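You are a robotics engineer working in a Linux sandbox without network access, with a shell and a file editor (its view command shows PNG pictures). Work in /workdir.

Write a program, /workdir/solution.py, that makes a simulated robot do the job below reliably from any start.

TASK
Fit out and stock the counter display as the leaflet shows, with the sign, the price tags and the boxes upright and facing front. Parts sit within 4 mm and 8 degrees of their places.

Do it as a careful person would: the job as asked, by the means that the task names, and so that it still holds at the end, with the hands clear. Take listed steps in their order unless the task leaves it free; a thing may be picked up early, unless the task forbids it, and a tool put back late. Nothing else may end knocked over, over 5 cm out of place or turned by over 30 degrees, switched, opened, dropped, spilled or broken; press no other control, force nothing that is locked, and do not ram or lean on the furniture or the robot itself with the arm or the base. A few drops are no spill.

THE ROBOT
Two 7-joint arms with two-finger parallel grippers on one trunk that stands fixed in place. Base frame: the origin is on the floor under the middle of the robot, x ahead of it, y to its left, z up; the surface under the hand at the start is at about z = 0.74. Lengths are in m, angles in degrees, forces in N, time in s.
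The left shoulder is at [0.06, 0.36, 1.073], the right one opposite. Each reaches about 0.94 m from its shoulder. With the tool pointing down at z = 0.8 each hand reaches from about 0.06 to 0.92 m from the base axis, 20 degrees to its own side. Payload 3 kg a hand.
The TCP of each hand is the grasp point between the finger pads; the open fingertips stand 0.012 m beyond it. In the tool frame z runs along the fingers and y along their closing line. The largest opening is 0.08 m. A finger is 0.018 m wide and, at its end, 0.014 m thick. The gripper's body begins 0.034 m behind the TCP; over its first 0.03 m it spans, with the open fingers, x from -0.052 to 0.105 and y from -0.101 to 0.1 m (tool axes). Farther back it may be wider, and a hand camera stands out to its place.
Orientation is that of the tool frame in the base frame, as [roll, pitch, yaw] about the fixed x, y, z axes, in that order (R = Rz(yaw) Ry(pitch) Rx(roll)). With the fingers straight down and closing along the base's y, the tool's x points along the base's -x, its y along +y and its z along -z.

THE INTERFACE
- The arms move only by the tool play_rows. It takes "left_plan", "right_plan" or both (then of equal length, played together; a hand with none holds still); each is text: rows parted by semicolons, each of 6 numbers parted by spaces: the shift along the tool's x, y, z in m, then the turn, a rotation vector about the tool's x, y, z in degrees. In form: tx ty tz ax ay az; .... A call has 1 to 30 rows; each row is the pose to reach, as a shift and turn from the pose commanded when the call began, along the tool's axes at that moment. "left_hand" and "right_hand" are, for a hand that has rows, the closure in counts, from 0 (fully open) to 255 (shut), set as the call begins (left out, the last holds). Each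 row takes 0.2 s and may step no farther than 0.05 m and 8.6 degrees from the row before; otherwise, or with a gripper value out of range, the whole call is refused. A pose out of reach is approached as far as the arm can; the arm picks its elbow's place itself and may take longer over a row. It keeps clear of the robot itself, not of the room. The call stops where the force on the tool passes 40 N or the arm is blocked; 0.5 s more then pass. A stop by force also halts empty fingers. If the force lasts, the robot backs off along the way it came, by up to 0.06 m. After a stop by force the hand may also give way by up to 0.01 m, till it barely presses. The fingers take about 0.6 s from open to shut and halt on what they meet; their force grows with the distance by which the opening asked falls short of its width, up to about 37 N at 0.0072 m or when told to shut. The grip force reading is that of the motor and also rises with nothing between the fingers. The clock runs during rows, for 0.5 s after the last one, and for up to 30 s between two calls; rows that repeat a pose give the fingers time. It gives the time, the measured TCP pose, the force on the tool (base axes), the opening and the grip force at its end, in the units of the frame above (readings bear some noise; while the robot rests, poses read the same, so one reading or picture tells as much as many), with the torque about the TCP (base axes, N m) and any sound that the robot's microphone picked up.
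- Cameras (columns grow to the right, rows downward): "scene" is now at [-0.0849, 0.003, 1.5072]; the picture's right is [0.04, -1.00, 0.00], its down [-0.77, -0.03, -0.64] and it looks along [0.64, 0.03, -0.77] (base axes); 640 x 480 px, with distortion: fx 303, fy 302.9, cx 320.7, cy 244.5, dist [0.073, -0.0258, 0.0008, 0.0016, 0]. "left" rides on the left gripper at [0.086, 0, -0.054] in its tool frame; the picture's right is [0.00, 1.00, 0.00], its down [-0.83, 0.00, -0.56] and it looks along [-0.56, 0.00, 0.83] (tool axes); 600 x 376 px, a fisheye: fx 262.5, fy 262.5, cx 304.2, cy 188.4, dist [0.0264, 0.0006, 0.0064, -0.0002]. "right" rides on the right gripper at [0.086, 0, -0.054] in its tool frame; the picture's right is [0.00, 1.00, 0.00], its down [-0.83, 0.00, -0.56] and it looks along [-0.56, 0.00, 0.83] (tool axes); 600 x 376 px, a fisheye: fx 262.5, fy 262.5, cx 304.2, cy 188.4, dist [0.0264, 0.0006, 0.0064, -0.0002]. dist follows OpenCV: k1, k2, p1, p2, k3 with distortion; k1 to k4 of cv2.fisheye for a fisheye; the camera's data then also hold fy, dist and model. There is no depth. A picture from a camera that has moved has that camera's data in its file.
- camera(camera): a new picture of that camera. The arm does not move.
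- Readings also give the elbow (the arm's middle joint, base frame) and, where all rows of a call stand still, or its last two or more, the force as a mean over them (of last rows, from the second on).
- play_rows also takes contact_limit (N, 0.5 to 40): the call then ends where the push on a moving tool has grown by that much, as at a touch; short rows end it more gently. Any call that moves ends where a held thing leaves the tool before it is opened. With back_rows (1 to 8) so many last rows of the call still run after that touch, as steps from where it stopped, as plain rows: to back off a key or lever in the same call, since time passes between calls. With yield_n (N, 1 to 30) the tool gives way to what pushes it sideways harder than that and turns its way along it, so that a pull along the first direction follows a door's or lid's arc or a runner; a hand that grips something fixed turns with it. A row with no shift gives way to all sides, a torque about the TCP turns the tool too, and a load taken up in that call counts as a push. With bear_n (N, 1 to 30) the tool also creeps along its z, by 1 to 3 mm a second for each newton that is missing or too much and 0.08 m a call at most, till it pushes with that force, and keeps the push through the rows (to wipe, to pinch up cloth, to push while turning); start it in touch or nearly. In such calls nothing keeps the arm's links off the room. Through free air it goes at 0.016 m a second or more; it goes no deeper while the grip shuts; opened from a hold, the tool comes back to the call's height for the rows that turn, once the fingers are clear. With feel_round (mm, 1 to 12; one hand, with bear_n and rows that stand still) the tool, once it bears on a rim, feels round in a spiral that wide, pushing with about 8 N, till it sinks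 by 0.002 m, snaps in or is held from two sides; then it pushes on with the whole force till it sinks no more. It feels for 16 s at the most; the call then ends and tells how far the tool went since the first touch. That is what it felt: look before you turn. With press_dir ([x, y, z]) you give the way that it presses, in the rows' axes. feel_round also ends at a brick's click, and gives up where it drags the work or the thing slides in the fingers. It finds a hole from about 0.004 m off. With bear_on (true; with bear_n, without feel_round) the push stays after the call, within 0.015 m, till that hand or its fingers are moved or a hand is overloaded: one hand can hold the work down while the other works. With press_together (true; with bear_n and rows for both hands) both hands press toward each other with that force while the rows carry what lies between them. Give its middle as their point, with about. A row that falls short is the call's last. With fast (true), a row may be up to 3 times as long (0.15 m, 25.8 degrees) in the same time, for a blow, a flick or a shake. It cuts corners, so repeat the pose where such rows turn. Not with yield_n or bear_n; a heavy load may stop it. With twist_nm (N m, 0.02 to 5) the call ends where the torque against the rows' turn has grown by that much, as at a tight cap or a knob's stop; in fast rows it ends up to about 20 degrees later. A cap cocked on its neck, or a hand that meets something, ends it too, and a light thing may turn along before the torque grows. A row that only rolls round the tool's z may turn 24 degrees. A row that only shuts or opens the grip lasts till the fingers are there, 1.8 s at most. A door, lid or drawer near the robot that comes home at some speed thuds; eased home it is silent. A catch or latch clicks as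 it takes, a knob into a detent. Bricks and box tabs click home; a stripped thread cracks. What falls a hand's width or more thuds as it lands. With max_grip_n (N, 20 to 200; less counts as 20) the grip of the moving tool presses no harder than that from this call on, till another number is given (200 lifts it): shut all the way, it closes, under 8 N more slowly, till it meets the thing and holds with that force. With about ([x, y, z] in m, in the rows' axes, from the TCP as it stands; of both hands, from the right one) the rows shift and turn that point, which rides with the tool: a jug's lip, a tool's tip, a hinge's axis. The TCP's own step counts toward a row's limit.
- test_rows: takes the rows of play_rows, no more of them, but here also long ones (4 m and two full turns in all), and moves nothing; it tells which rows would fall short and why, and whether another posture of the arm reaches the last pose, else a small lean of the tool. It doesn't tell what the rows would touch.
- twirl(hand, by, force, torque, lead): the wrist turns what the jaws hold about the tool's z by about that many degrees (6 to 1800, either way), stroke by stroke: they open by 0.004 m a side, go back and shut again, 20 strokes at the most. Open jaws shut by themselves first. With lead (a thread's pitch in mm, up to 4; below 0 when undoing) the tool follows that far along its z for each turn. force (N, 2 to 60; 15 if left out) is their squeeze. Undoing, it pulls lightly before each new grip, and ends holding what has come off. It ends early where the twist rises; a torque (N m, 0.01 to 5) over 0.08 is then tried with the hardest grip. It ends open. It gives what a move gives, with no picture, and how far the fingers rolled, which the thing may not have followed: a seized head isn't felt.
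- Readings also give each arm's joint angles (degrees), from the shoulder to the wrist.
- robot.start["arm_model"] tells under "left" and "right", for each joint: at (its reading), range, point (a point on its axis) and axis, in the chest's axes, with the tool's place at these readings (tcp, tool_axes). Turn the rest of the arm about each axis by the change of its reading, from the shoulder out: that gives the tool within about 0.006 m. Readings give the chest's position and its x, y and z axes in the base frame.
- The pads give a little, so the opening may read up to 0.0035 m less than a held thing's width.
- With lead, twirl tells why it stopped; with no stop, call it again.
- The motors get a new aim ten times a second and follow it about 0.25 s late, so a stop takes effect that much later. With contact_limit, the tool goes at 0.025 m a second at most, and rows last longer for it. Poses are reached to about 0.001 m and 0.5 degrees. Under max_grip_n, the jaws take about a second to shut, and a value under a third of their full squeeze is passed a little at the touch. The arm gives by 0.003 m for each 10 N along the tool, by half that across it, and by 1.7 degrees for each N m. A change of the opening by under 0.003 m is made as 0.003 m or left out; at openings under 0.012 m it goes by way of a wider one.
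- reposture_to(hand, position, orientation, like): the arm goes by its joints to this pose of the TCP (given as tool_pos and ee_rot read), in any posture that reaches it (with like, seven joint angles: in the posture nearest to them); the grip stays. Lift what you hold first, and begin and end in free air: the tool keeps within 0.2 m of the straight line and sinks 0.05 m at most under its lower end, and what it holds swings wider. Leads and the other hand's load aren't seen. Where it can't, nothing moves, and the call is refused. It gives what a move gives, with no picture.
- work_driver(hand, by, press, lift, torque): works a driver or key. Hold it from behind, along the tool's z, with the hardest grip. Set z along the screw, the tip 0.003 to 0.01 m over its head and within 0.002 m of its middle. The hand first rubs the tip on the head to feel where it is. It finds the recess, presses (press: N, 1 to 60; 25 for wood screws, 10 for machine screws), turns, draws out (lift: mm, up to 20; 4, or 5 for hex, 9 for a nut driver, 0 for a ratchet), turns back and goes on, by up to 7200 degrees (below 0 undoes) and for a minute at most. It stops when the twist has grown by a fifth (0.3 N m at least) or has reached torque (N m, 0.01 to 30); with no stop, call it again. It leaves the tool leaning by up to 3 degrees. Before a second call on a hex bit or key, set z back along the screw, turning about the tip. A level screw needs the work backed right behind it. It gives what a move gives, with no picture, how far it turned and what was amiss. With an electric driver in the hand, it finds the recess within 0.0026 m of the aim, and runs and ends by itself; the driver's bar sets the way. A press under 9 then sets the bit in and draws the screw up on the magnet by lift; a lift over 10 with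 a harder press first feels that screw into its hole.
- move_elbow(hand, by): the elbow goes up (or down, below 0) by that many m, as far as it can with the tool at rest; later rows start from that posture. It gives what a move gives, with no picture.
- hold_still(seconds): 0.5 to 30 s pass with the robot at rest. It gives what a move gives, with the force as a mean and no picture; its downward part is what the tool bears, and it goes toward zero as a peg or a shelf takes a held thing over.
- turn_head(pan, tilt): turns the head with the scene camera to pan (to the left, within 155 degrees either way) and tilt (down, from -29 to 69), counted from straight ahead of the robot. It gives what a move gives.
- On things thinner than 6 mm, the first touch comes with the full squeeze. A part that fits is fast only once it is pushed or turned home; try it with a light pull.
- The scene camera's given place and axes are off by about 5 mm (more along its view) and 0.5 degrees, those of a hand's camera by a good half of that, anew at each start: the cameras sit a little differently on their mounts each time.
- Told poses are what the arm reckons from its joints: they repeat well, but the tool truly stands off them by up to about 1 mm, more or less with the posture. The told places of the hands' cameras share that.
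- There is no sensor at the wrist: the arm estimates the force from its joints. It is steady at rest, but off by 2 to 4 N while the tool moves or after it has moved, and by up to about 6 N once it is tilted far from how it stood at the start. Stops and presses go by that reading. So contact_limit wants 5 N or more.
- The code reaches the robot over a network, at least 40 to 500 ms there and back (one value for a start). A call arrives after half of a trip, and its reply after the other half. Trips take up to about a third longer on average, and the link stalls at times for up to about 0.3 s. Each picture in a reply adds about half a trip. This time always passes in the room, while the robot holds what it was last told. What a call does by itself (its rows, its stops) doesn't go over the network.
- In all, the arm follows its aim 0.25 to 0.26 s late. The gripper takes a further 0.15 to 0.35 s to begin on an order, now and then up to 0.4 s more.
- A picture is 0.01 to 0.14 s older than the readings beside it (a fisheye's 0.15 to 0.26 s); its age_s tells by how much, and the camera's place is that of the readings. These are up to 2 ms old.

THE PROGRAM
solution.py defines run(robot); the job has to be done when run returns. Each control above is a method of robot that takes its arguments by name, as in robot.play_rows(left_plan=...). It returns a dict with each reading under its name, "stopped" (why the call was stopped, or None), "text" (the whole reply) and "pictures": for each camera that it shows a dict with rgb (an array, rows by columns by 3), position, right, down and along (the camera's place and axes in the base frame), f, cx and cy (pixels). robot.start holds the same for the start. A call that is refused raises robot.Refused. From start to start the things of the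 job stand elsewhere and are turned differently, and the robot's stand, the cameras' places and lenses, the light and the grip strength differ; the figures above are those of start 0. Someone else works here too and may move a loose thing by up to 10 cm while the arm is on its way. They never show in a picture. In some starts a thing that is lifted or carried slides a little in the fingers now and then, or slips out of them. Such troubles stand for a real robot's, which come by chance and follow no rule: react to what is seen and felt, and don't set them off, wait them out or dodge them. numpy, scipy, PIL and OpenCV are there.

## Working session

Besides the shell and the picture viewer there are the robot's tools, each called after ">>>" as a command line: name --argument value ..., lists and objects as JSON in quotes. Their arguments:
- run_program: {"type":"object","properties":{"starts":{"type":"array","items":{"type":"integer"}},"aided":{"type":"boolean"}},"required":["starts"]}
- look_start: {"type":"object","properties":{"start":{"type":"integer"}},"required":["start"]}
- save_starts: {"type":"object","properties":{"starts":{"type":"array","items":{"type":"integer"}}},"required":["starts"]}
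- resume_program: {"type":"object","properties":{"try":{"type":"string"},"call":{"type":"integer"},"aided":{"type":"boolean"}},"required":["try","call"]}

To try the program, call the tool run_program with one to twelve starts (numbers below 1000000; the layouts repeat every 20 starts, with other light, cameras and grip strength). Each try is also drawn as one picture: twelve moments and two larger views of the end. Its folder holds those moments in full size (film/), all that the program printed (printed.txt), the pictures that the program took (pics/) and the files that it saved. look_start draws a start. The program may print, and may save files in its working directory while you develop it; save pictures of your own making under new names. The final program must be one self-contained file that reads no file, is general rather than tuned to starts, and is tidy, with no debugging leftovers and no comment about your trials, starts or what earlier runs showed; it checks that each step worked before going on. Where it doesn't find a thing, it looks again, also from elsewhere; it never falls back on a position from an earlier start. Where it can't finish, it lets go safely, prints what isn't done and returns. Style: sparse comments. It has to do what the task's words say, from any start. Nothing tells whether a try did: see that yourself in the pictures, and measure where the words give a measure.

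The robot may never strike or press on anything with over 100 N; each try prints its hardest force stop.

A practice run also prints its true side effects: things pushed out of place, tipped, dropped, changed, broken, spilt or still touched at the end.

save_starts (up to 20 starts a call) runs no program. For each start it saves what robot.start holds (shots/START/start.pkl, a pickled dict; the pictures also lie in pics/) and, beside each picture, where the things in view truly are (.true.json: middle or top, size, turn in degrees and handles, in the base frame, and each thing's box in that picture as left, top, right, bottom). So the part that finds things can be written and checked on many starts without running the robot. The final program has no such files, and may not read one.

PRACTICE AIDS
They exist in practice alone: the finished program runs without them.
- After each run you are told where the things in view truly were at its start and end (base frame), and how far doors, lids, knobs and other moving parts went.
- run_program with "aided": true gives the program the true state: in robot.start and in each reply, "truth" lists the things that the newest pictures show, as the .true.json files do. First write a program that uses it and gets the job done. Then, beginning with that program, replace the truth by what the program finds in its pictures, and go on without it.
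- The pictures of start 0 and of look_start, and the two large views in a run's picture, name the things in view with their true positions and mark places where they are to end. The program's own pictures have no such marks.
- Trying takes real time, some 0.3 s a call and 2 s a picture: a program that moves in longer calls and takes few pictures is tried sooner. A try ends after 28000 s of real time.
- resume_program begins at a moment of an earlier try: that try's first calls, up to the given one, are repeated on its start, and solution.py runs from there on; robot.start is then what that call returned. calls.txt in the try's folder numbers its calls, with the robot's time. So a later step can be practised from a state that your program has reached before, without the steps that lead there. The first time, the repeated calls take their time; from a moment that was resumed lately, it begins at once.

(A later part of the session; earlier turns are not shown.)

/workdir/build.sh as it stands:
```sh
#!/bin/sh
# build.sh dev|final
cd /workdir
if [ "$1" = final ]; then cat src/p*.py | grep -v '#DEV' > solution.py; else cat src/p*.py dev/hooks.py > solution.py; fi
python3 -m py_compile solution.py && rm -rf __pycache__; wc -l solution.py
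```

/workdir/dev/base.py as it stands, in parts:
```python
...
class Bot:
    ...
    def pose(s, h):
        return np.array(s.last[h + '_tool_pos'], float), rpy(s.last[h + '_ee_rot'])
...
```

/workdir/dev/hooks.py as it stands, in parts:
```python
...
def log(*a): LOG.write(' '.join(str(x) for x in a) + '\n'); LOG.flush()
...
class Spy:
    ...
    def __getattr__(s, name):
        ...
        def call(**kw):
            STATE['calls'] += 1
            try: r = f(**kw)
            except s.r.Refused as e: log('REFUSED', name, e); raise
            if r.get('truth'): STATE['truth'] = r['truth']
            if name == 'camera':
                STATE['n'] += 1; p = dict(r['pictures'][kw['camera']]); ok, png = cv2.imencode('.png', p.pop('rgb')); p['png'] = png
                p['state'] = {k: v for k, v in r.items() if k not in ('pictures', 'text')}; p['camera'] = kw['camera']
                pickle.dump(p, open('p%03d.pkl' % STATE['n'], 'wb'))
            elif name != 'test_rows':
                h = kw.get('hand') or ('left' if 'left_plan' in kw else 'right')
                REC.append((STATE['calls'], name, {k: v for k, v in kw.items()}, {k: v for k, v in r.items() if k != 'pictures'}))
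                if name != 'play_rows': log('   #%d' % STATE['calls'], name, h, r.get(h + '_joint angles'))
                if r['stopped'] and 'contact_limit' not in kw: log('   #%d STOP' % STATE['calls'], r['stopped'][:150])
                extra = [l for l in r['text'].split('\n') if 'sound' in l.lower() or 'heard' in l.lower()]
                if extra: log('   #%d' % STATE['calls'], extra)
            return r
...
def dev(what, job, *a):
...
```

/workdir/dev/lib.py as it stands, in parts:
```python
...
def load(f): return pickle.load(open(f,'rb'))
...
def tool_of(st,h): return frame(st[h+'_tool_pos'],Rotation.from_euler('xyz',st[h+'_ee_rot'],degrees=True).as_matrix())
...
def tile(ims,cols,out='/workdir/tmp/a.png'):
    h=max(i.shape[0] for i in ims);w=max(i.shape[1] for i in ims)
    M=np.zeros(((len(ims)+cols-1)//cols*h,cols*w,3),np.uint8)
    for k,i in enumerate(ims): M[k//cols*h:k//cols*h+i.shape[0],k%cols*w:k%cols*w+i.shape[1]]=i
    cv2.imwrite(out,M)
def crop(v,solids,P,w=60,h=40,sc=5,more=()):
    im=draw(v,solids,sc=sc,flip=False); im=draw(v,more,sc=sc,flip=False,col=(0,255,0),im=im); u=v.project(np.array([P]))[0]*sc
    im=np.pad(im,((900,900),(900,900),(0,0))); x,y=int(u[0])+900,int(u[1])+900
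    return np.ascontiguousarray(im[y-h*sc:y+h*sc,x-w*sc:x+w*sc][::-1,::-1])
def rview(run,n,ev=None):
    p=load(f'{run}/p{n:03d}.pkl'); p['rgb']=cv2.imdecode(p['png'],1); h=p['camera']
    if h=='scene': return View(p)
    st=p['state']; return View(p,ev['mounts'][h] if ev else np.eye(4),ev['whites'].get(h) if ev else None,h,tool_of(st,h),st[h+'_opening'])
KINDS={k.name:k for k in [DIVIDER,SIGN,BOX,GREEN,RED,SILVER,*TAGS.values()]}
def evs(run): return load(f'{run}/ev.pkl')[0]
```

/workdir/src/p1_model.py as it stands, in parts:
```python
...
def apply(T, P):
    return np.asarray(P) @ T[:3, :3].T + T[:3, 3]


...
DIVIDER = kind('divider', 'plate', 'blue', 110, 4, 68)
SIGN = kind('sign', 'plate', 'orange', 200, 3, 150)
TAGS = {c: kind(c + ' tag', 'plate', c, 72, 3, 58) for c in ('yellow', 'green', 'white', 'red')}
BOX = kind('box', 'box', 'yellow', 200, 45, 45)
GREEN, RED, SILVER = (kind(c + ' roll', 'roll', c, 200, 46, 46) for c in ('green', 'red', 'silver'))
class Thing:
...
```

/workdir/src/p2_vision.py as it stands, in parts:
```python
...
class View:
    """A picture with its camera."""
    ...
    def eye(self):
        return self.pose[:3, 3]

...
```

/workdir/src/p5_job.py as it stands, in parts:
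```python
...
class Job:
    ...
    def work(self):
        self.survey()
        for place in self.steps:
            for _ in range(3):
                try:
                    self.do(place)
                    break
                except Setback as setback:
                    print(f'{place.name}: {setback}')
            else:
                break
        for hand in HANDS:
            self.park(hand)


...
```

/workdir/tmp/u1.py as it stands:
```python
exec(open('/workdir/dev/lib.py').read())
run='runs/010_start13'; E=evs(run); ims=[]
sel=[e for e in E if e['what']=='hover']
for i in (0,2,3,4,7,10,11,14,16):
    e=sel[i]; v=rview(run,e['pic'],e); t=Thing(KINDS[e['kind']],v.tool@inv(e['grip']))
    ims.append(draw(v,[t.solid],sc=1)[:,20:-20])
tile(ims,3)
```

View /workdir/tmp/a.png

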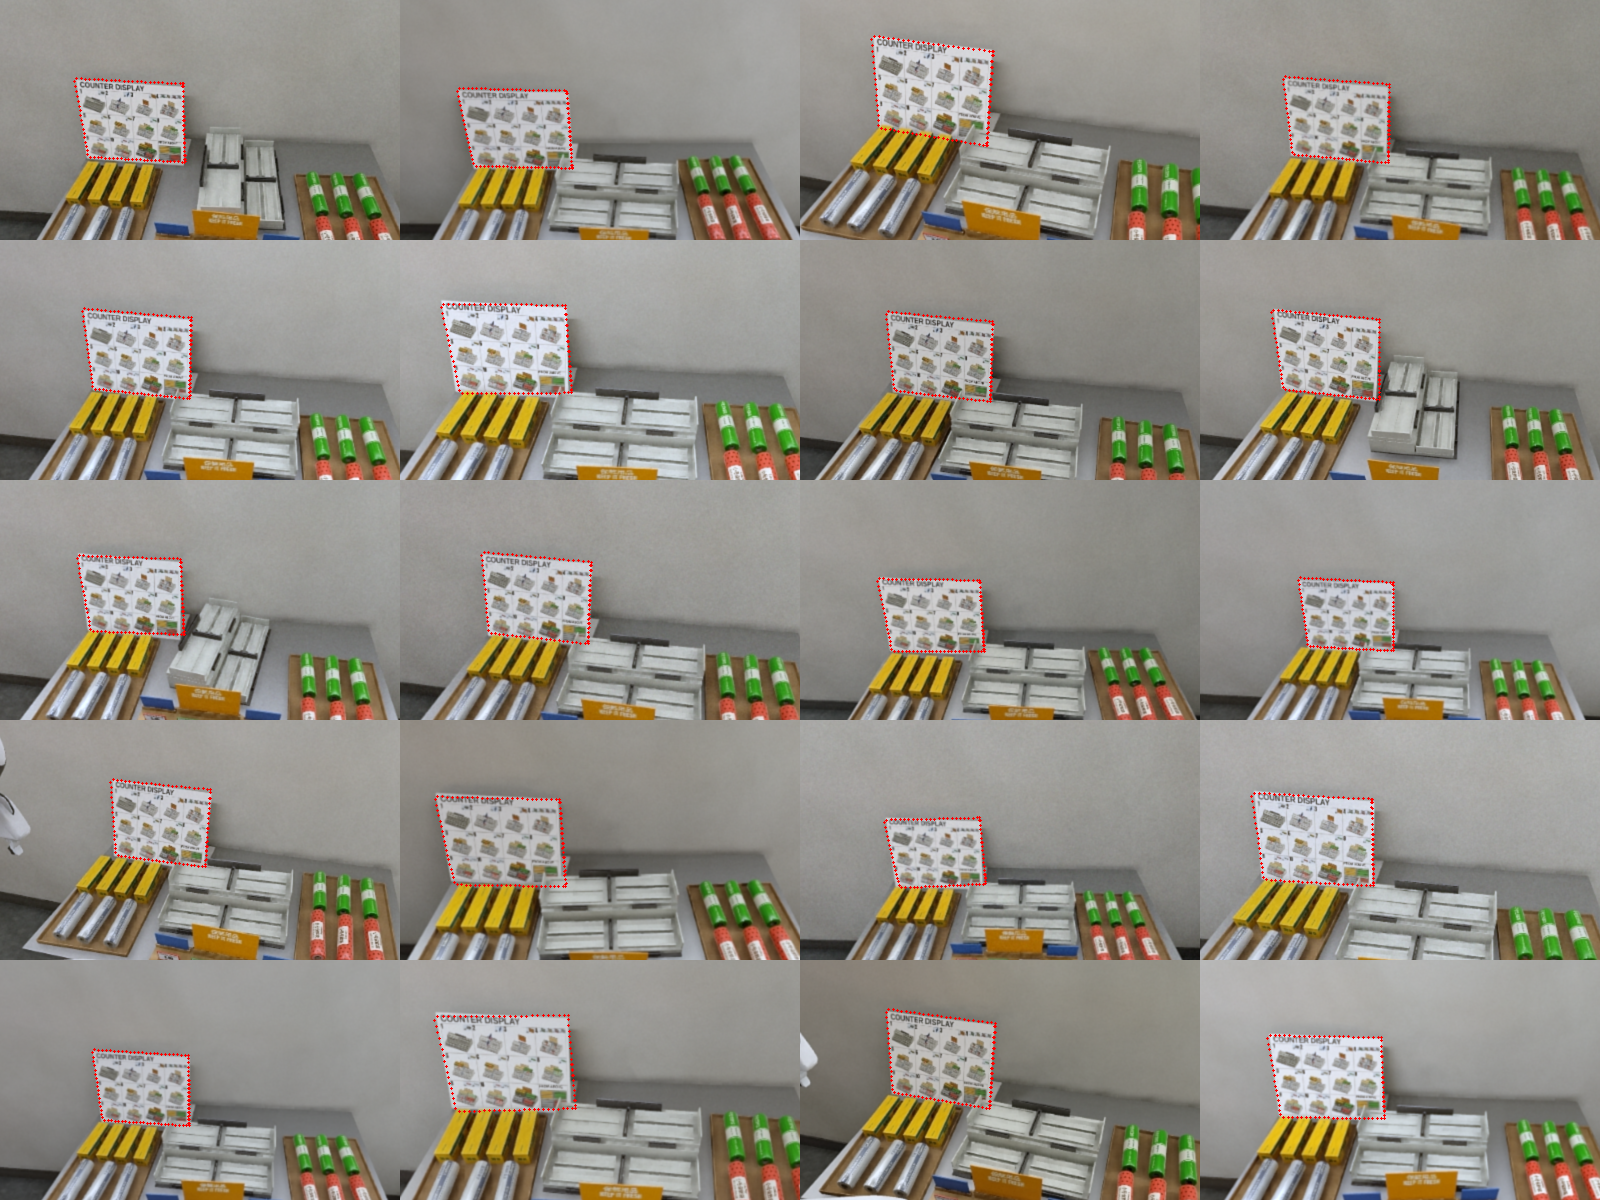

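```bash
cd /workdir; python3 - <<'EOF'
s=open('dev/lib.py').read()
i=s.index('def rview')
s=s[:i]+'''def rview(run,n,ev=None):
    p=load(f'{run}/p{n:03d}.pkl'); p['rgb']=cv2.imdecode(p['png'],1); h=p['camera']
    if h=='scene': return View(p)
    st=p['state']
    if h+'_tool_pos' not in st: st=[r for r in load(f'{run}/ev.pkl')[1] if r[0]<=ev['call']][-1][3]
    return View(p,ev['mounts'][h] if ev else np.eye(4),ev['whites'].get(h) if ev else None,h,tool_of(st,h),st[h+'_opening'])
KINDS={k.name:k for k in [DIVIDER,SIGN,BOX,GREEN,RED,SILVER,*TAGS.values()]}
def evs(run): return load(f'{run}/ev.pkl')[0]
'''
open('dev/lib.py','w').write(s)
s=open('dev/hooks.py').read()
s=s.replace("p['state'] = {k: v for k, v in r.items() if k not in ('pictures', 'text')}","p['state'] = {k: v for k, v in {**(REC[-1][3] if REC else s.start), **r}.items() if k not in ('pictures', 'text', 'arm_model')}")
open('dev/hooks.py','w').write(s)
EOF
python3 tmp/u1.py && python3 -c "
import pickle
p=pickle.load(open('/workdir/runs/010_start13/p017.pkl','rb')); print(p.keys(), p['state'].keys(), p['age_s'] if 'age_s' in p else '')
E,R=pickle.load(open('/workdir/runs/010_start13/ev.pkl','rb'))
for r in R:
    if r[0] in (56,167): print(r[3]['text'][:1500]); print(list(r[3].keys()))
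"
```

```text
dict_keys(['position', 'right', 'down', 'along', 'f', 'cx', 'cy', 'fy', 'dist', 'model', 'age_s', 'png', 'state', 'camera']) dict_keys(['stopped', 'taken', 'truth']) 0.168
t: 114.4
left_tool_pos: [0.3211, 0.6189, 1.1511]
left_ee_rot: [179.8, -0.2, 179.6]
left_ft_force: [-0.1, -0.3, 0.8]
left_torque: [-0.05, -0.03, 0.0]
left_opening: 0.08
left_grasp_force: 0.0
left_joint angles: [-45.9, -34.9, 1.0, 140.1, 0.3, 74.7, -45.6]
left_elbow: [-0.017, 0.2781, 1.3791]
right_tool_pos: [0.6769, 0.0421, 0.8805]
right_ee_rot: [179.8, -0.1, -176.9]
right_ft_force: [0.8, -0.2, 4.7]
right_torque: [-0.01, 0.38, 0.08]
right_opening: 0.0035
right_grasp_force: 41.8
right_joint angles: [18.7, 47.7, 19.7, 77.7, -16.9, 57.5, 38.4]
right_elbow: [0.3218, -0.242, 1.2282]
right joints allow a turn about the tool's z of: [100.0, -260.0]
chest position: [0.0001, -0.0001, 1.0731]
chest axes: [[1.0, 0.0, 0.0], [0.0, 1.0, 0.0], [0.0, 0.0, 1.0]]
head pan, tilt: [2.5, 50.6]
['stopped', 'text', 't', 'left_tool_pos', 'left_ee_rot', 'left_ft_force', 'left_torque', 'left_opening', 'left_grasp_force', 'left_joint angles', 'left_elbow', 'right_tool_pos', 'right_ee_rot', 'right_ft_force', 'right_torque', 'right_opening', 'right_grasp_force', 'right_joint angles', 'right_elbow', "right joints allow a turn about the tool's z of", 'chest position', 'chest axes', 'head pan, tilt', 'truth']
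t: 310.4
left_tool_pos: [0.3191, 0.6194, 1.1515]
left_ee_rot: [-180.0, 0.1, 179.9]
left_ft_force: [-0.2, -1.4, -0.1]
left_torque: [0.1, 0.04, 0.03]
left_opening: 0.08
left_grasp_force: 0.1
left_joint angles: [-45.6, -35.0, 0.4, 140.2, 0.3, 74.8, -45.4]
left_elbow: [-0.0191, 0.278, 1.379]
right_tool_pos: [0.6063, -0.0741, 0.8687]
right_ee_rot: [179.8, -0.1, -86.8]
right_ft_force: [-1.4, -0.6, 0.7]
right_torque: [-0.02, 0.09, 0.01]
right_opening: 0.0023
right_grasp_force: 41.8
right_joint angles: [35.5, 27.6, -8.2, 112.3, 5.8, 40.6, -69.4]
right_elbow: [0.2448, -0.243, 1.3148]
right joints allow a turn about the tool's z of: [220.0, -180.0]
chest position: [-0.0, -0.0001, 1.0731]
chest axes: [[1.0, 0.0, 0.0001], [0.0, 1.0, 0.0], [-0.0001, 0.0, 1.0]]
head pan, tilt: [2.5, 50.6]
stopped in row 13 (right hand): the force on the tool changed by as much as was asked; the commanded pose now lies on the row's line, as far along as the tool got
['stopped', 'text', 't', 'left_tool_pos', 'left_ee_rot', 'left_ft_force', 'left_torque', 'left_opening', 'left_grasp_force', 'left_joint angles', 'left_elbow', 'right_tool_pos', 'right_ee_rot', 'right_ft_force', 'right_torque', 'right_opening', 'right_grasp_force', 'right_joint angles', 'right_elbow', "right joints allow a turn about the tool's z of", 'chest position', 'chest axes', 'head pan, tilt', 'stopped in row 13 (right hand)', 'truth']
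```

View /workdir/tmp/a.png

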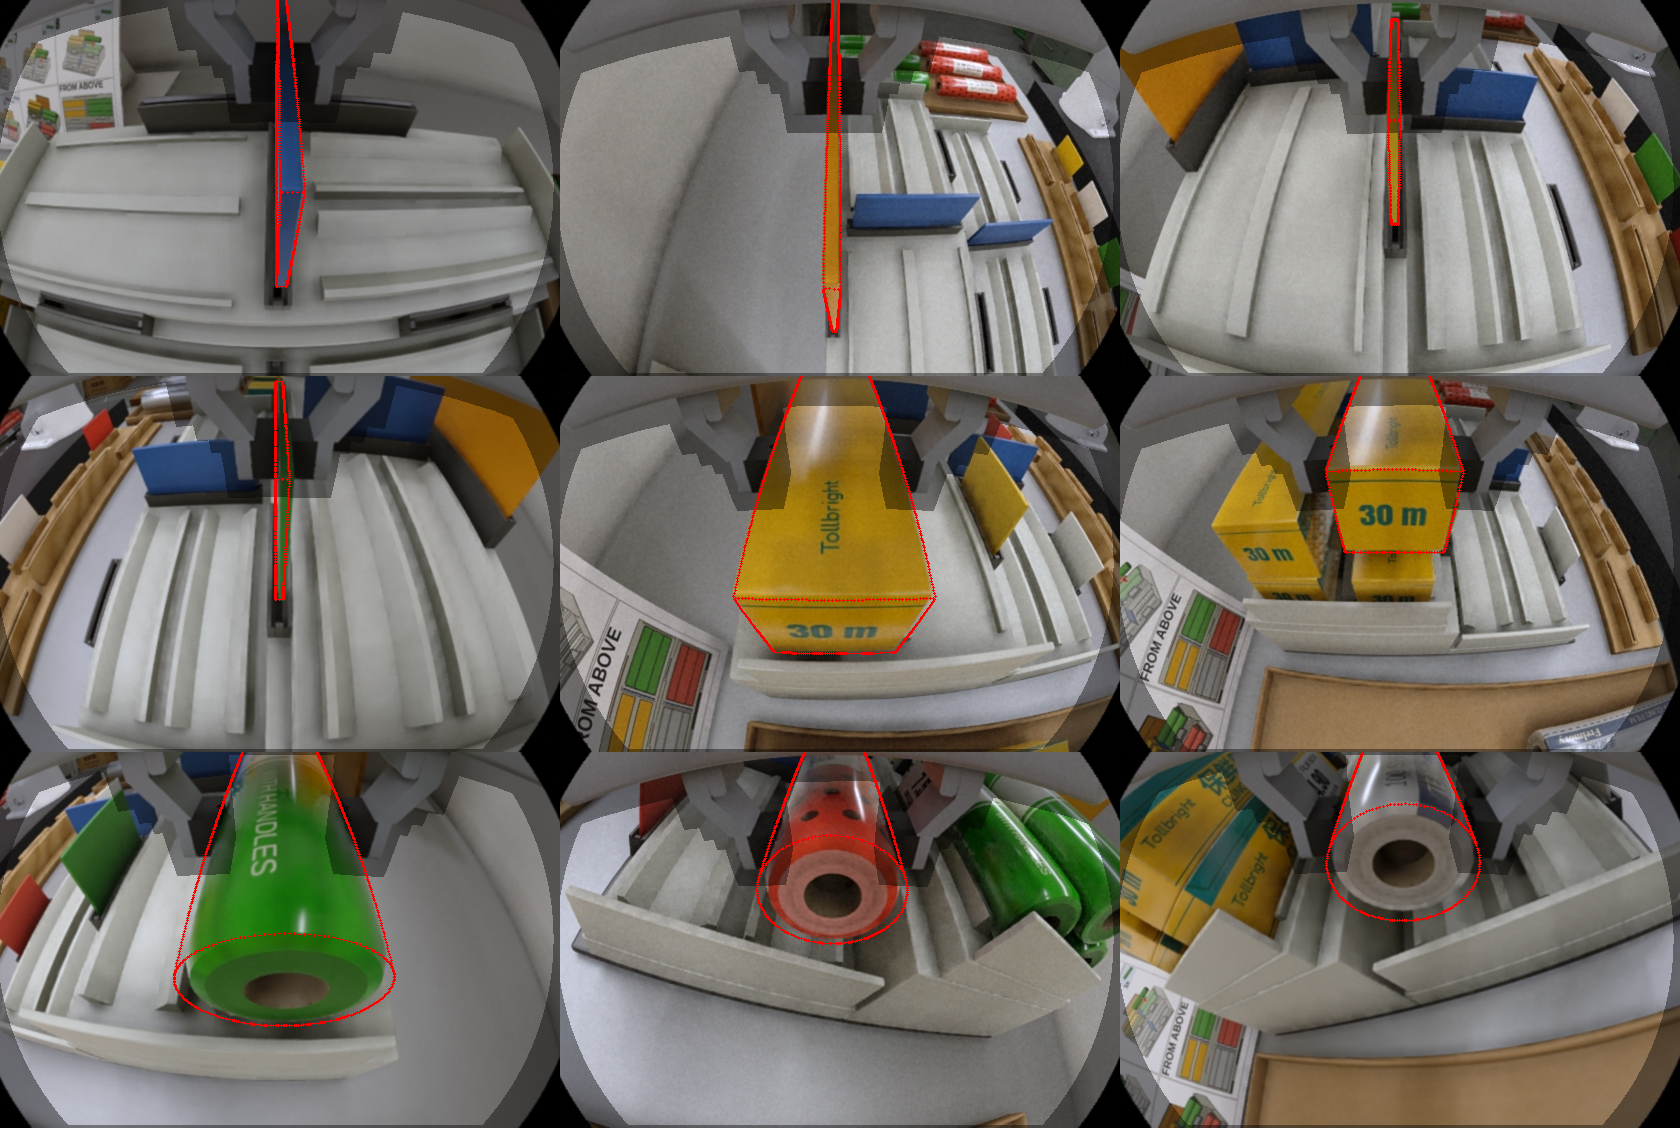

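```bash
cd /workdir; cat > tmp/u2.py <<'EOF'
exec(open('/workdir/dev/lib.py').read())
run='runs/010_start13'; E=evs(run); ims=[]
for what,idx in (('pre',(11,14,16)),('near',(11,14,16)),('post',(12,15,17))):
  sel=[e for e in E if e['what']==what]
  for i in idx:
    e=sel[i]; v=rview(run,e['pic'],e); pose=e['fit'][0] if 'fit' in e else e['pose']
    t=Thing(KINDS[e['kind']],pose)
    ends=apply(pose,[[.1,0,0],[-.1,0,0]]); P=ends[norm(ends-v.eye,axis=1).argmin()]
    ims.append(crop(v,[t.solid],P,w=85,h=60,sc=3) if what!='pre' else crop(v,[t.solid],pose[:3,3],w=170,h=120,sc=2)[::1,::1])
    ims[-1]=cv2.resize(ims[-1],(510,360))
tile(ims,3)
EOF
python3 tmp/u2.py
```

```text
(no output)
```

View /workdir/tmp/a.png

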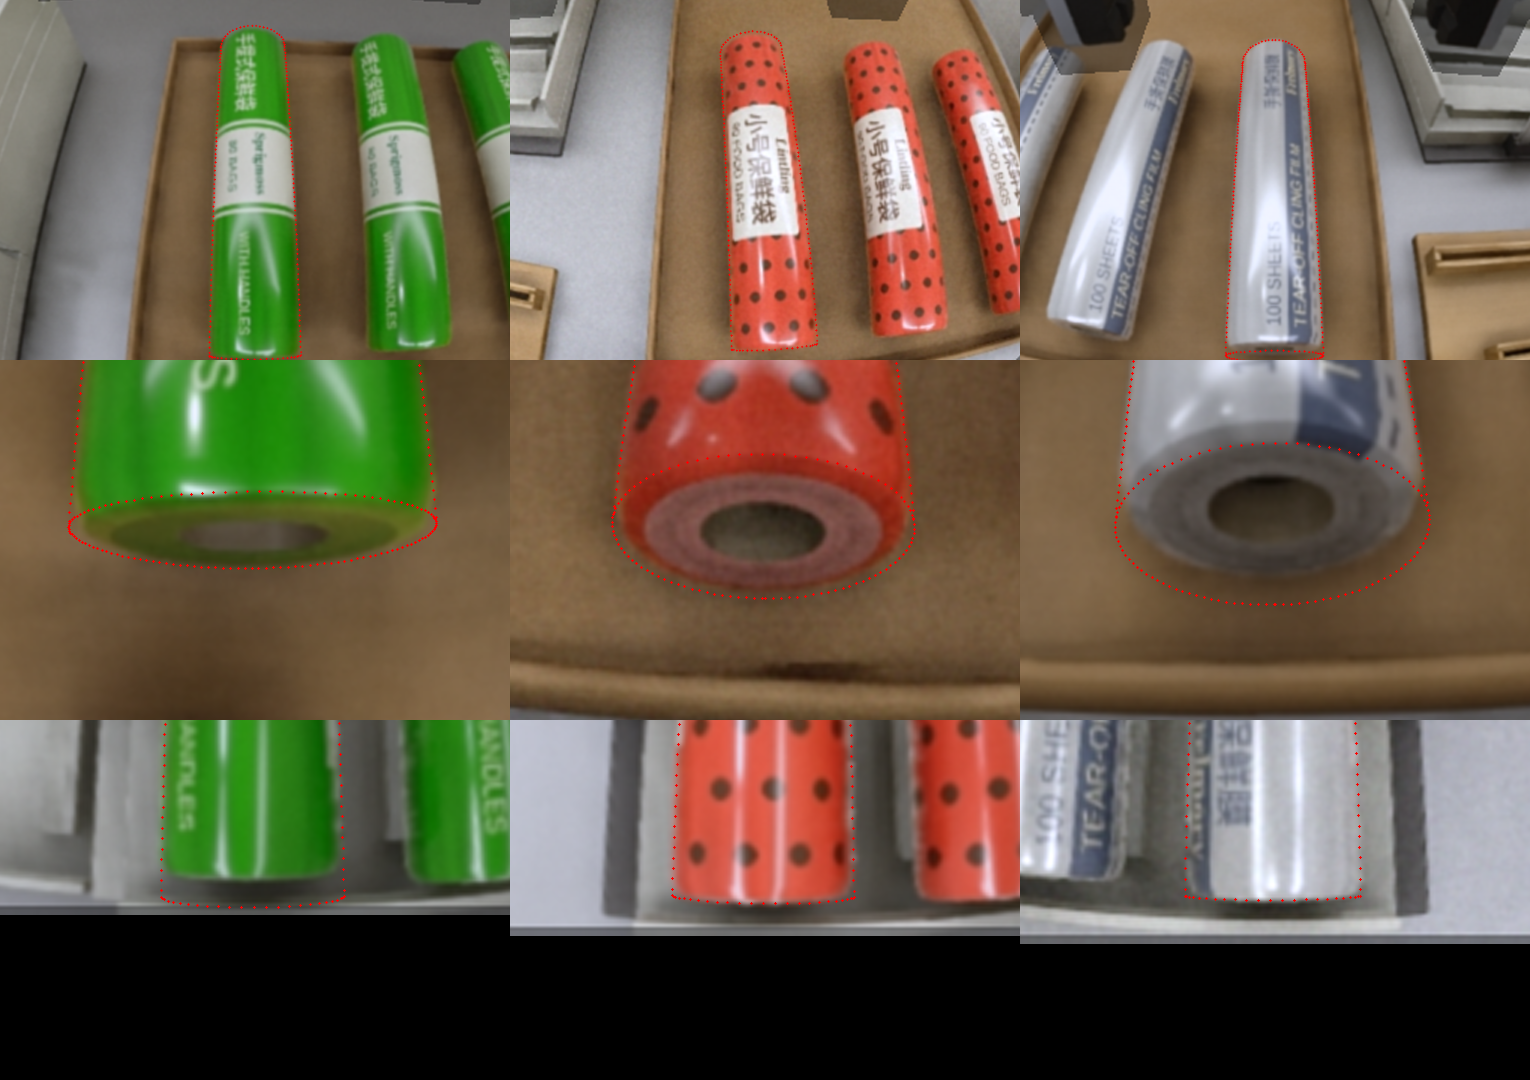

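```bash
cd /workdir; python3 - <<'EOF'
s=open('src/p5_job.py').read()
s=s.replace("""                    print(f'{place.name}: {setback}')
            else:
                break
""","""                    print(f'{place.name}: {setback}')
                    dev('note', self, 'SETBACK', str(setback))  #DEV
""")
open('src/p5_job.py','w').write(s)
EOF
./build.sh dev
```

```text
1186 solution.py
```

>>> run_program --starts '[41,42,43,44,45,46]' --aided true

```text
start 41: the program ran to its end; ended at 1182 s after 609 calls; force stops 0; side effects: none; picture: runs/011_start41/film.png
truly, at the start (base frame, m): counter display middle [0.605, 0.03, 0.797], turned -95.0 degrees; white price tag middle [0.304, -0.023, 0.779], turned -92.0 degrees; red price tag middle [0.313, 0.196, 0.779], turned -92.0 degrees; yellow price tag middle [0.3, -0.133, 0.779], turned -92.0 degrees; green price tag middle [0.309, 0.086, 0.779], turned -92.0 degrees; shelf divider middle [0.371, 0.204, 0.784], turned -92.0 degrees; shelf divider middle [0.357, -0.146, 0.784], turned -92.0 degrees; header sign middle [0.364, 0.029, 0.825], turned -92.0 degrees; mini cling film roll middle [0.432, 0.363, 0.767], turned 2.0 degrees; mini cling film roll middle [0.432, 0.451, 0.767], turned -2.0 degrees; mini cling film roll middle [0.432, 0.539, 0.767], turned 1.0 degrees; mini cling film box middle [0.657, 0.343, 0.766], turned 1.0 degrees; mini cling film box middle [0.657, 0.418, 0.766], turned -1.0 degrees; mini cling film box middle [0.657, 0.493, 0.766], turned 0.0 degrees; mini cling film box middle [0.657, 0.568, 0.766], turned -2.0 degrees; snack bag roll middle [0.513, -0.305, 0.767], turned -176.0 degrees
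truly, at the end (base frame, m): counter display middle [0.605, 0.03, 0.797], turned -95.0 degrees; white price tag middle [0.468, 0.155, 0.777], turned -94.0 degrees; red price tag middle [0.45, -0.071, 0.777], turned -95.0 degrees; yellow price tag middle [0.616, 0.143, 0.838], turned -95.0 degrees; green price tag middle [0.598, -0.083, 0.838], turned -95.0 degrees; shelf divider middle [0.531, 0.036, 0.798], turned -4.0 degrees; shelf divider middle [0.679, 0.024, 0.859], turned 176.0 degrees; header sign middle [0.751, 0.016, 0.914], turned -95.0 degrees; mini cling film roll middle [0.572, 0.144, 0.787], turned -95.0 degrees; mini cling film roll middle [0.541, 0.15, 0.821], turned 86.0 degrees; mini cling film roll middle [0.51, 0.15, 0.787], turned -94.0 degrees; mini cling film box middle [0.658, 0.141, 0.892], turned -94.0 degrees; mini cling film box middle [0.658, 0.139, 0.847], turned -95.0 degrees; mini cling film box middle [0.722, 0.135, 0.892], turned -96.0 degrees; mini cling film box middle [0.721, 0.135, 0.847], turned -95.0 degrees; snack bag roll middle [0.554, -0.08, 0.787], turned -95.0 degrees

start 42: the program ran to its end; ended at 1114 s after 602 calls; force stops 0; side effects: none; picture: runs/011_start42/film.png
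truly, at the start (base frame, m): counter display middle [0.611, 0.172, 0.797], turned -91.0 degrees; white price tag middle [0.335, 0.139, 0.779], turned -91.0 degrees; red price tag middle [0.339, 0.359, 0.779], turned -91.0 degrees; yellow price tag middle [0.333, 0.029, 0.779], turned -91.0 degrees; green price tag middle [0.337, 0.249, 0.779], turned -91.0 degrees; shelf divider middle [0.397, 0.368, 0.784], turned -91.0 degrees; shelf divider middle [0.391, 0.018, 0.784], turned -91.0 degrees; header sign middle [0.394, 0.193, 0.825], turned -91.0 degrees; mini cling film roll middle [0.437, 0.518, 0.767], turned 3.0 degrees; mini cling film roll middle [0.436, 0.606, 0.767], turned -1.0 degrees; mini cling film roll middle [0.436, 0.694, 0.767], turned 2.0 degrees; mini cling film box middle [0.662, 0.5, 0.766], turned 2.0 degrees; mini cling film box middle [0.662, 0.575, 0.766], turned 0.0 degrees; mini cling film box middle [0.661, 0.65, 0.766], turned 1.0 degrees; mini cling film box middle [0.66, 0.725, 0.766], turned -1.0 degrees; snack bag roll middle [0.459, -0.159, 0.767], turned -179.0 degrees
truly, at the end (base frame, m): counter display middle [0.611, 0.172, 0.797], turned -91.0 degrees; white price tag middle [0.468, 0.288, 0.777], turned -91.0 degrees; red price tag middle [0.462, 0.063, 0.777], turned -92.0 degrees; yellow price tag middle [0.616, 0.285, 0.838], turned -91.0 degrees; green price tag middle [0.61, 0.059, 0.838], turned -91.0 degrees; shelf divider middle [0.687, 0.17, 0.859], turned 179.0 degrees; shelf divider middle [0.538, 0.174, 0.798], turned 179.0 degrees; header sign middle [0.758, 0.169, 0.9], turned -92.0 degrees; mini cling film roll middle [0.573, 0.288, 0.787], turned 89.0 degrees; mini cling film roll middle [0.541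, 0.286, 0.82], turned -91.0 degrees; mini cling film roll middle [0.509, 0.29, 0.787], turned -91.0 degrees; mini cling film box middle [0.659, 0.284, 0.892], turned -92.0 degrees; mini cling film box middle [0.658, 0.284, 0.847], turned -92.0 degrees; mini cling film box middle [0.723, 0.283, 0.892], turned -94.0 degrees; mini cling film box middle [0.722, 0.283, 0.847], turned -91.0 degrees; snack bag roll middle [0.535, 0.061, 0.821], turned -91.0 degrees

start 43: the program ran to its end; ended at 1247 s after 605 calls; force stops 0; side effects: none; picture: runs/011_start43/film.png
truly, at the start (base frame, m): counter display middle [0.675, 0.076, 0.797], turned -90.0 degrees; white price tag middle [0.371, 0.005, 0.779], turned -94.0 degrees; red price tag middle [0.385, 0.224, 0.779], turned -94.0 degrees; yellow price tag middle [0.364, -0.105, 0.779], turned -94.0 degrees; green price tag middle [0.378, 0.115, 0.779], turned -94.0 degrees; shelf divider middle [0.443, 0.231, 0.784], turned -94.0 degrees; shelf divider middle [0.421, -0.119, 0.784], turned -94.0 degrees; header sign middle [0.432, 0.056, 0.825], turned -94.0 degrees; mini cling film roll middle [0.47, 0.405, 0.767], turned 6.0 degrees; mini cling film roll middle [0.465, 0.492, 0.767], turned 2.0 degrees; mini cling film roll middle [0.459, 0.58, 0.767], turned 5.0 degrees; mini cling film box middle [0.696, 0.398, 0.766], turned 5.0 degrees; mini cling film box middle [0.691, 0.473, 0.766], turned 3.0 degrees; mini cling film box middle [0.687, 0.548, 0.766], turned 4.0 degrees; mini cling film box middle [0.682, 0.623, 0.766], turned 2.0 degrees; snack bag roll middle [0.529, -0.272, 0.767], turned -178.0 degrees
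truly, at the end (base frame, m): counter display middle [0.675, 0.076, 0.797], turned -90.0 degrees; white price tag middle [0.528, 0.189, 0.777], turned -90.0 degrees; red price tag middle [0.53, -0.038, 0.777], turned -90.0 degrees; yellow price tag middle [0.676, 0.19, 0.838], turned -90.0 degrees; green price tag middle [0.678, -0.037, 0.838], turned -90.0 degrees; shelf divider middle [0.749, 0.077, 0.859], turned 0.0 degrees; shelf divider middle [0.603, 0.076, 0.798], turned -180.0 degrees; header sign middle [0.822, 0.078, 0.9], turned -89.0 degrees; mini cling film roll middle [0.633, 0.186, 0.787], turned -90.0 degrees; mini cling film roll middle [0.601, 0.189, 0.82], turned -90.0 degrees; mini cling film roll middle [0.569, 0.19, 0.787], turned -90.0 degrees; mini cling film box middle [0.719, 0.189, 0.892], turned -90.0 degrees; mini cling film box middle [0.719, 0.189, 0.847], turned -89.0 degrees; mini cling film box middle [0.783, 0.19, 0.892], turned -91.0 degrees; snack bag roll middle [0.634, -0.038, 0.787], turned -90.0 degrees; snack bag roll middle [0.602, -0.039, 0.821], turned -90.0 degrees

start 44: the program ran to its end; ended at 1315 s after 619 calls; force stops 0; side effects: none; picture: runs/011_start44/film.png
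truly, at the start (base frame, m): counter display middle [0.58, 0.059, 0.797], turned -90.0 degrees; white price tag middle [0.314, 0.022, 0.779], turned -88.0 degrees; red price tag middle [0.305, 0.241, 0.779], turned -88.0 degrees; yellow price tag middle [0.319, -0.088, 0.779], turned -88.0 degrees; green price tag middle [0.31, 0.131, 0.779], turned -88.0 degrees; shelf divider middle [0.363, 0.254, 0.784], turned -88.0 degrees; shelf divider middle [0.377, -0.096, 0.784], turned -88.0 degrees; header sign middle [0.37, 0.079, 0.825], turned -88.0 degrees; mini cling film roll middle [0.41, 0.409, 0.767], turned 4.0 degrees; mini cling film roll middle [0.407, 0.497, 0.767], turned 0.0 degrees; mini cling film roll middle [0.404, 0.585, 0.767], turned 3.0 degrees; mini cling film box middle [0.636, 0.397, 0.766], turned 3.0 degrees; mini cling film box middle [0.633, 0.472, 0.766], turned 1.0 degrees; mini cling film box middle [0.63, 0.547, 0.766], turned 3.0 degrees; mini cling film box middle [0.627, 0.622, 0.766], turned 1.0 degrees; snack bag roll middle [0.4, -0.256, 0.767], turned -177.0 degrees
truly, at the end (base frame, m): counter display middle [0.58, 0.059, 0.797], turned -90.0 degrees; white price tag middle [0.432, 0.17, 0.777], turned -90.0 degrees; red price tag middle [0.434, -0.054, 0.777], turned -90.0 degrees; yellow price tag middle [0.581, 0.172, 0.838], turned -90.0 degrees; green price tag middle [0.582, -0.053, 0.838], turned -89.0 degrees; shelf divider middle [0.505, 0.059, 0.798], turned 0.0 degrees; shelf divider middle [0.654, 0.06, 0.859], turned -180.0 degrees; header sign middle [0.729, 0.061, 0.9], turned -90.0 degrees; mini cling film roll middle [0.537, 0.172, 0.787], turned -90.0 degrees; mini cling film roll middle [0.506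, 0.173, 0.821], turned -89.0 degrees; mini cling film roll middle [0.474, 0.172, 0.787], turned -89.0 degrees; mini cling film box middle [0.624, 0.174, 0.892], turned -89.0 degrees; mini cling film box middle [0.622, 0.173, 0.847], turned -89.0 degrees; mini cling film box middle [0.688, 0.173, 0.892], turned -91.0 degrees; snack bag roll middle [0.539, -0.056, 0.787], turned -90.0 degrees; snack bag roll middle [0.475, -0.053, 0.787], turned 90.0 degrees

start 45: the program ran to its end; ended at 1337 s after 609 calls; force stops 0; side effects: none; picture: runs/011_start45/film.png
truly, at the start (base frame, m): counter display middle [0.578, 0.053, 0.797], turned -91.0 degrees; white price tag middle [0.316, -0.004, 0.779], turned -88.0 degrees; red price tag middle [0.309, 0.216, 0.779], turned -88.0 degrees; yellow price tag middle [0.319, -0.114, 0.779], turned -88.0 degrees; green price tag middle [0.312, 0.106, 0.779], turned -88.0 degrees; shelf divider middle [0.367, 0.227, 0.784], turned -88.0 degrees; shelf divider middle [0.378, -0.122, 0.784], turned -88.0 degrees; header sign middle [0.372, 0.053, 0.825], turned -88.0 degrees; mini cling film roll middle [0.414, 0.41, 0.767], turned 0.0 degrees; mini cling film roll middle [0.417, 0.498, 0.767], turned -4.0 degrees; mini cling film roll middle [0.42, 0.585, 0.767], turned -1.0 degrees; mini cling film box middle [0.639, 0.382, 0.766], turned -1.0 degrees; mini cling film box middle [0.641, 0.457, 0.766], turned -3.0 degrees; mini cling film box middle [0.644, 0.532, 0.766], turned -1.0 degrees; mini cling film box middle [0.646, 0.607, 0.766], turned -3.0 degrees; snack bag roll middle [0.452, -0.284, 0.767], turned -178.0 degrees
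truly, at the end (base frame, m): counter display middle [0.577, 0.054, 0.797], turned -91.0 degrees; white price tag middle [0.433, 0.169, 0.777], turned -91.0 degrees; red price tag middle [0.428, -0.056, 0.777], turned -91.0 degrees; yellow price tag middle [0.582, 0.167, 0.838], turned -91.0 degrees; green price tag middle [0.576, -0.06, 0.838], turned -91.0 degrees; shelf divider middle [0.503, 0.055, 0.798], turned -1.0 degrees; shelf divider middle [0.652, 0.052, 0.859], turned 179.0 degrees; header sign middle [0.724, 0.051, 0.9], turned -91.0 degrees; mini cling film roll middle [0.538, 0.166, 0.787], turned -91.0 degrees; mini cling film roll middle [0.507, 0.166, 0.82], turned -91.0 degrees; mini cling film roll middle [0.475, 0.166, 0.787], turned -91.0 degrees; mini cling film box middle [0.624, 0.165, 0.892], turned -91.0 degrees; mini cling film box middle [0.624, 0.164, 0.847], turned -91.0 degrees; mini cling film box middle [0.686, 0.163, 0.892], turned -93.0 degrees; snack bag roll middle [0.533, -0.059, 0.787], turned -91.0 degrees; snack bag roll middle [0.469, -0.058, 0.787], turned 89.0 degrees

start 46: the program ran to its end; ended at 1188 s after 612 calls; force stops 0; side effects: none; picture: runs/011_start46/film.png
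truly, at the start (base frame, m): counter display middle [0.584, 0.145, 0.797], turned -91.0 degrees; white price tag middle [0.314, 0.073, 0.779], turned -90.0 degrees; red price tag middle [0.314, 0.293, 0.779], turned -90.0 degrees; yellow price tag middle [0.314, -0.037, 0.779], turned -90.0 degrees; green price tag middle [0.314, 0.183, 0.779], turned -90.0 degrees; shelf divider middle [0.372, 0.303, 0.784], turned -90.0 degrees; shelf divider middle [0.372, -0.047, 0.784], turned -90.0 degrees; header sign middle [0.372, 0.128, 0.825], turned -90.0 degrees; mini cling film roll middle [0.412, 0.467, 0.767], turned 0.0 degrees; mini cling film roll middle [0.415, 0.555, 0.767], turned -4.0 degrees; mini cling film roll middle [0.417, 0.643, 0.767], turned -1.0 degrees; mini cling film box middle [0.637, 0.44, 0.766], turned -1.0 degrees; mini cling film box middle [0.639, 0.515, 0.766], turned -3.0 degrees; mini cling film box middle [0.641, 0.59, 0.766], turned -1.0 degrees; mini cling film box middle [0.643, 0.665, 0.766], turned -3.0 degrees; snack bag roll middle [0.428, -0.205, 0.767], turned 178.0 degrees
truly, at the end (base frame, m): counter display middle [0.584, 0.145, 0.797], turned -91.0 degrees; white price tag middle [0.439, 0.259, 0.777], turned -91.0 degrees; red price tag middle [0.437, 0.034, 0.777], turned -91.0 degrees; yellow price tag middle [0.587, 0.258, 0.838], turned -91.0 degrees; green price tag middle [0.585, 0.033, 0.838], turned -90.0 degrees; shelf divider middle [0.51, 0.145, 0.798], turned 0.0 degrees; shelf divider middle [0.659, 0.144, 0.859], turned 179.0 degrees; header sign middle [0.73, 0.143, 0.9], turned -90.0 degrees; mini cling film roll middle [0.512, 0.259, 0.82], turned -90.0 degrees; mini cling film roll middle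 [0.544, 0.259, 0.787], turned -91.0 degrees; mini cling film roll middle [0.481, 0.26, 0.787], turned -90.0 degrees; mini cling film box middle [0.628, 0.257, 0.892], turned -91.0 degrees; mini cling film box middle [0.63, 0.257, 0.847], turned -91.0 degrees; mini cling film box middle [0.692, 0.257, 0.892], turned -92.0 degrees; mini cling film box middle [0.693, 0.256, 0.847], turned -91.0 degrees; snack bag roll middle [0.542, 0.033, 0.787], turned -91.0 degrees
```

```bash
cd /workdir; cat > dev/anom.py <<'EOF'
import sys,re,glob
import numpy as np
def vec(s): return np.array([float(x) for x in s.split()])
for run in sorted(sum([glob.glob('/workdir/runs/'+a) for a in sys.argv[1:]],[])):
    print('==',run.split('/')[-1]); head=''
    for l in open(run+'/log.txt'):
        l=l.rstrip(); bad=False
        if not l.startswith(' '):
            if re.match(r'[a-z ,]+: [lr] c',l): head=l; continue
            bad=True
        if 'reposture' in l and 'REFUSED' not in l: continue
        w=l.split()[0] if l.split() else ''
        m=re.search(r'true\[([^\]]*)\] y(\S+) t(\S+)',l)
        if m and w in('pre','post','gripped','lifted','hover'):
            e=vec(m.group(1))
            if norm:=np.linalg.norm(e):
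                if 'roll' in head: bad|= (abs(e[0])>4 or abs(e[1])>2 or abs(e[2])>2) and norm<25
                else: bad|=abs(e).max()>2.1 or abs(float(m.group(2)))>1 or float(m.group(3))>1
        if w in('pre','post'):
            m=re.search(r'sup(\S+) \[([^\]]*)\]',l); e=vec(m.group(2))
            bad|=float(m.group(1))<0.62 or abs(e[:3]).max()>(5 if w=='pre' else 3.3) or abs(e[3:]).max()>2.5
        if w=='down': bad|=float(re.search(r'short(\S+)',l).group(1))>4.5
        if w in('note',) or 'STOP' in l or 'REFUSED' in l or w.startswith('#'): bad=True
        if bad:
            if head: print(head); head=''
            print(l[:170])
EOF
python3 dev/anom.py '011_*'
```

```text
== 011_start41
sign: l c1.1 s-25 cam-1 ln0 rl0 rel[0 0] t=187
  down p29 #114 short29.0 F[0.7 -0.7 1.7] stopped in row 14 (left hand): q[19 46 9 62 -7 72 -67]
  post p30 #119 sup0.28 [2.2 3.0 0.3 0.0 -0.0 -0.8] true[0.2 -3.7 13.7] y0 t8
green tag: r c1.0 s0 cam+1 ln-0 rl0 rel[0 0] t=279
  post p42 #173 sup0.81 [-1.3 1.1 -0.1 -0.0 -0.1 0.2] true[2.6 -1.6 -1.0] y-1 t0
red tag: r c1.2 s0 cam+1 ln-0 rl0 rel[-0 0] t=391
  post p54 #230 sup0.76 [-1.6 0.5 -0.1 -0.0 0.1 0.3] true[2.4 -1.5 -1.8] y-1 t0
silver roll, top: l c3.4 s-26 cam-1 ln1 rl15 rel[-7 7] t=1119
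  post p132 #608 sup0.54 [-0.0 -0.1 -0.9 0.0 1.1 0.4] true[-1.5 0.1 0.0] y0 t46
real 656 s cpu 73
== 011_start42
yellow tag: l c0.9 s2 cam-1 ln0 rl0 rel[0 0] t=252
  down p35 #146 short16.4 F[-2.8 -1.0 -1.5] stopped in row 12 (left hand): q[5 20 3 125 -2 36 -83]
green tag: r c1.3 s0 cam+1 ln-0 rl0 rel[0 0] t=298
REFUSED reposture_to it found no way there; nothing moved
red tag: r c1.6 s4 cam+1 ln-0 rl0 rel[0 0] t=395
REFUSED reposture_to it found no way there; nothing moved
silver roll, back: l c14.0 s-58 cam+1 ln9 rl36 rel[-1 10] t=895
  lifted p112 #503 op45.7 F[-2.0 -0.1 -3.5] true[1.8 -0.3 -2.3] y-1 t74
  hover p113 #509 op45.7 F[-3.3 -2.8 -2.1] true[-1.3 1.6 -2.1] y2 t112
  post p114 #515 sup0.83 [-0.3 -0.7 -0.0 0.0 0.0 0.1] true[-1.8 -0.4 -0.1] y0 t119
silver roll, top: l c3.2 s-26 cam-1 ln-1 rl16 rel[-5 7] t=1059
  post p132 #601 sup0.55 [1.1 0.7 -0.7 0.0 1.0 0.5] true[-0.3 -0.7 -0.5] y0 t50
real 642 s cpu 71
== 011_start43
upper divider: l c1.1 s1 cam-1 ln0 rl0 rel[0 0] t=76
  pre p13 #32 sup1.00 [1.6 -0.4 -0.0 -0.0 0.0 0.2] true[-2.3 -0.4 0.0] y-0 t0
  gripped p15 #41 op3.6 F[-0.3 -2.5 0.7] true[-2.3 -0.5 0.0] y-0 t0
yellow tag: l c1.1 s-0 cam-1 ln0 rl0 rel[0 0] t=252
  down p35 #136 short15.4 F[-1.2 -2.1 -1.0] stopped in row 13 (left hand): q[40 34 -26 106 21 44 -88]
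  post p36 #142 sup0.94 [0.7 -0.5 -0.1 -0.0 0.1 0.0] true[-2.6 -0.5 -1.0] y-0 t0
white tag: l c0.9 s-0 cam-1 ln0 rl0 rel[-0 0] t=364
  down p47 #198 short14.8 F[-0.7 -2.3 1.0] stopped in row 12 (left hand): q[13 21 6 137 -7 23 -64]
red tag: r c1.3 s0 cam+1 ln-0 rl0 rel[0 0] t=424
  down p53 #226 short14.0 F[0.9 -2.1 1.5] stopped in row 13 (right hand) q[38 29 -3 123 4 29 -59]
green roll, back: r c1.7 s41 cam+1 ln-0 rl2 rel[0 0] t=699
  post p84 #374 sup0.58 [3.8 1.1 0.2 -0.0 0.6 -0.1]
silver roll, back: l c10.1 s-60 cam-1 ln2 rl31 rel[-7 8] t=1010
  hover p113 #515 op45.7 F[-1.7 -1.9 -1.5] true[0.6 -2.3 2.6] y-2 t44
  post p114 #521 sup0.85 [4.7 0.9 0.0 -0.0 0.3 -0.0] true[-2.8 -0.6 -1.0] y-0 t74
silver roll, front: l c3.3 s-50 cam-1 ln0 rl8 rel[-4 4] t=1076
  hover p119 #541 op45.7 F[-0.2 -1.7 -0.5] true[-2.6 1.0 -4.2] y1 t82
  post p120 #547 sup0.67 [-0.8 -0.7 -0.7 -0.0 1.3 -0.2] true[-1.5 -0.9 -0.3] y-0 t75
red roll, top: r c2.1 s27 cam+1 ln-0 rl11 rel[-0 6] t=1128
  post p126 #575 sup0.60 [1.4 1.0 -0.9 -0.0 -1.1 -0.3] true[-0.6 30.3 -34.0] y0 t67
silver roll, top: l c3.3 s-24 cam-1 ln0 rl15 rel[-6 7] t=1183
real 697 s cpu 74
== 011_start44
sign: l c1.3 s-25 cam-1 ln-0 rl0 rel[0 0] t=215
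  post p30 #120 sup0.89 [0.8 3.6 0.1 0.0 0.4 0.1] true[-0.8 -1.2 -0.3] y-1 t2
yellow tag: l c1.0 s-1 cam-1 ln0 rl0 rel[-0 0] t=269
  down p35 #142 short15.5 F[0.5 -0.7 1.5] stopped in row 11 (left hand): q[32 19 -12 127 7 34 -75]
red tag: r c1.3 s0 cam+1 ln-0 rl0 rel[0 0] t=437
REFUSED reposture_to it found no way there; nothing moved
  down p53 #228 short13.5 F[0.4 -0.7 0.3] stopped in row 12 (right hand) q[16 21 20 139 -20 22 -37]
green roll, back: r c1.5 s37 cam+1 ln-2 rl-1 rel[0 0] t=720
  post p84 #379 sup0.59 [3.4 0.4 -0.2 -0.0 0.1 0.5]
red roll, back: l c5.7 s69 cam+1 ln-2 rl28 rel[-6 8] t=898
  post p102 #468 sup0.87 [1.8 -1.6 -0.8 0.0 -0.1 0.0] true[0.9 2.3 -0.2] y-1 t69
silver roll, front: l c3.9 s-50 cam-1 ln0 rl10 rel[-4 4] t=1122
  post p120 #560 sup0.59 [-0.4 -0.1 -0.8 0.0 1.2 0.3] true[-0.5 -0.2 -0.3] y0 t90
silver roll, top: l c3.8 s-25 cam-1 ln-0 rl14 rel[-6 7] t=1248
real 714 s cpu 77
== 011_start45
yellow tag: l c1.1 s-1 cam-1 ln0 rl0 rel[0 0] t=268
  hover p35 #136 op2.4 F[-0.7 1.4 -0.2] true[-2.2 -0.2 -0.2] y-0 t0
  post p36 #142 sup0.92 [-0.1 -0.8 -0.2 0.0 0.3 0.1] true[-2.2 1.0 -0.9] y0 t0
red roll, back: l c5.8 s69 cam+1 ln-2 rl28 rel[-6 8] t=908
  post p102 #456 sup0.88 [-0.5 -2.0 -1.1 0.0 -1.3 0.4] true[0.3 2.5 0.2] y-0 t63
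red roll, top: r c2.5 s24 cam+1 ln-0 rl11 rel[0 6] t=1206
  post p126 #579 sup0.86 [3.8 -0.1 -0.5 0.0 -0.3 -0.1] true[-4.1 32.7 -34.5] y0 t68
silver roll, top: l c3.7 s-25 cam-1 ln-0 rl14 rel[-6 7] t=1270
  post p132 #608 sup0.68 [3.4 0.5 0.2 0.0 0.1 0.5] true[-3.0 1.1 -2.1] y-0 t47
real 714 s cpu 74
== 011_start46
lower divider: r c4.5 s3 cam-1 ln8 rl0 rel[0 0] t=133
REFUSED reposture_to it found no way there; nothing moved
  down p23 #89 short15.8 F[-0.5 -1.1 -2.2] stopped in row 12 (right hand) q[38 39 12 100 -22 38 65]
white tag: r c1.1 s-0 cam+1 ln3 rl0 rel[0 0] t=356
  down p47 #199 short14.5 F[-0.3 -0.9 0.9] stopped in row 13 (right hand) q[61 52 -2 78 1 52 -30]
red tag: r c1.4 s1 cam+1 ln-0 rl0 rel[0 0] t=402
REFUSED reposture_to it found no way there; nothing moved
green roll, top: r c1.5 s33 cam+1 ln0 rl0 rel[0 0] t=767
  post p96 #430 sup0.60 [-0.9 0.8 -0.1 0.0 -0.8 -0.9]
silver roll, top: l c4.1 s-27 cam-1 ln-1 rl15 rel[-6 7] t=1132
real 679 s cpu 75
```

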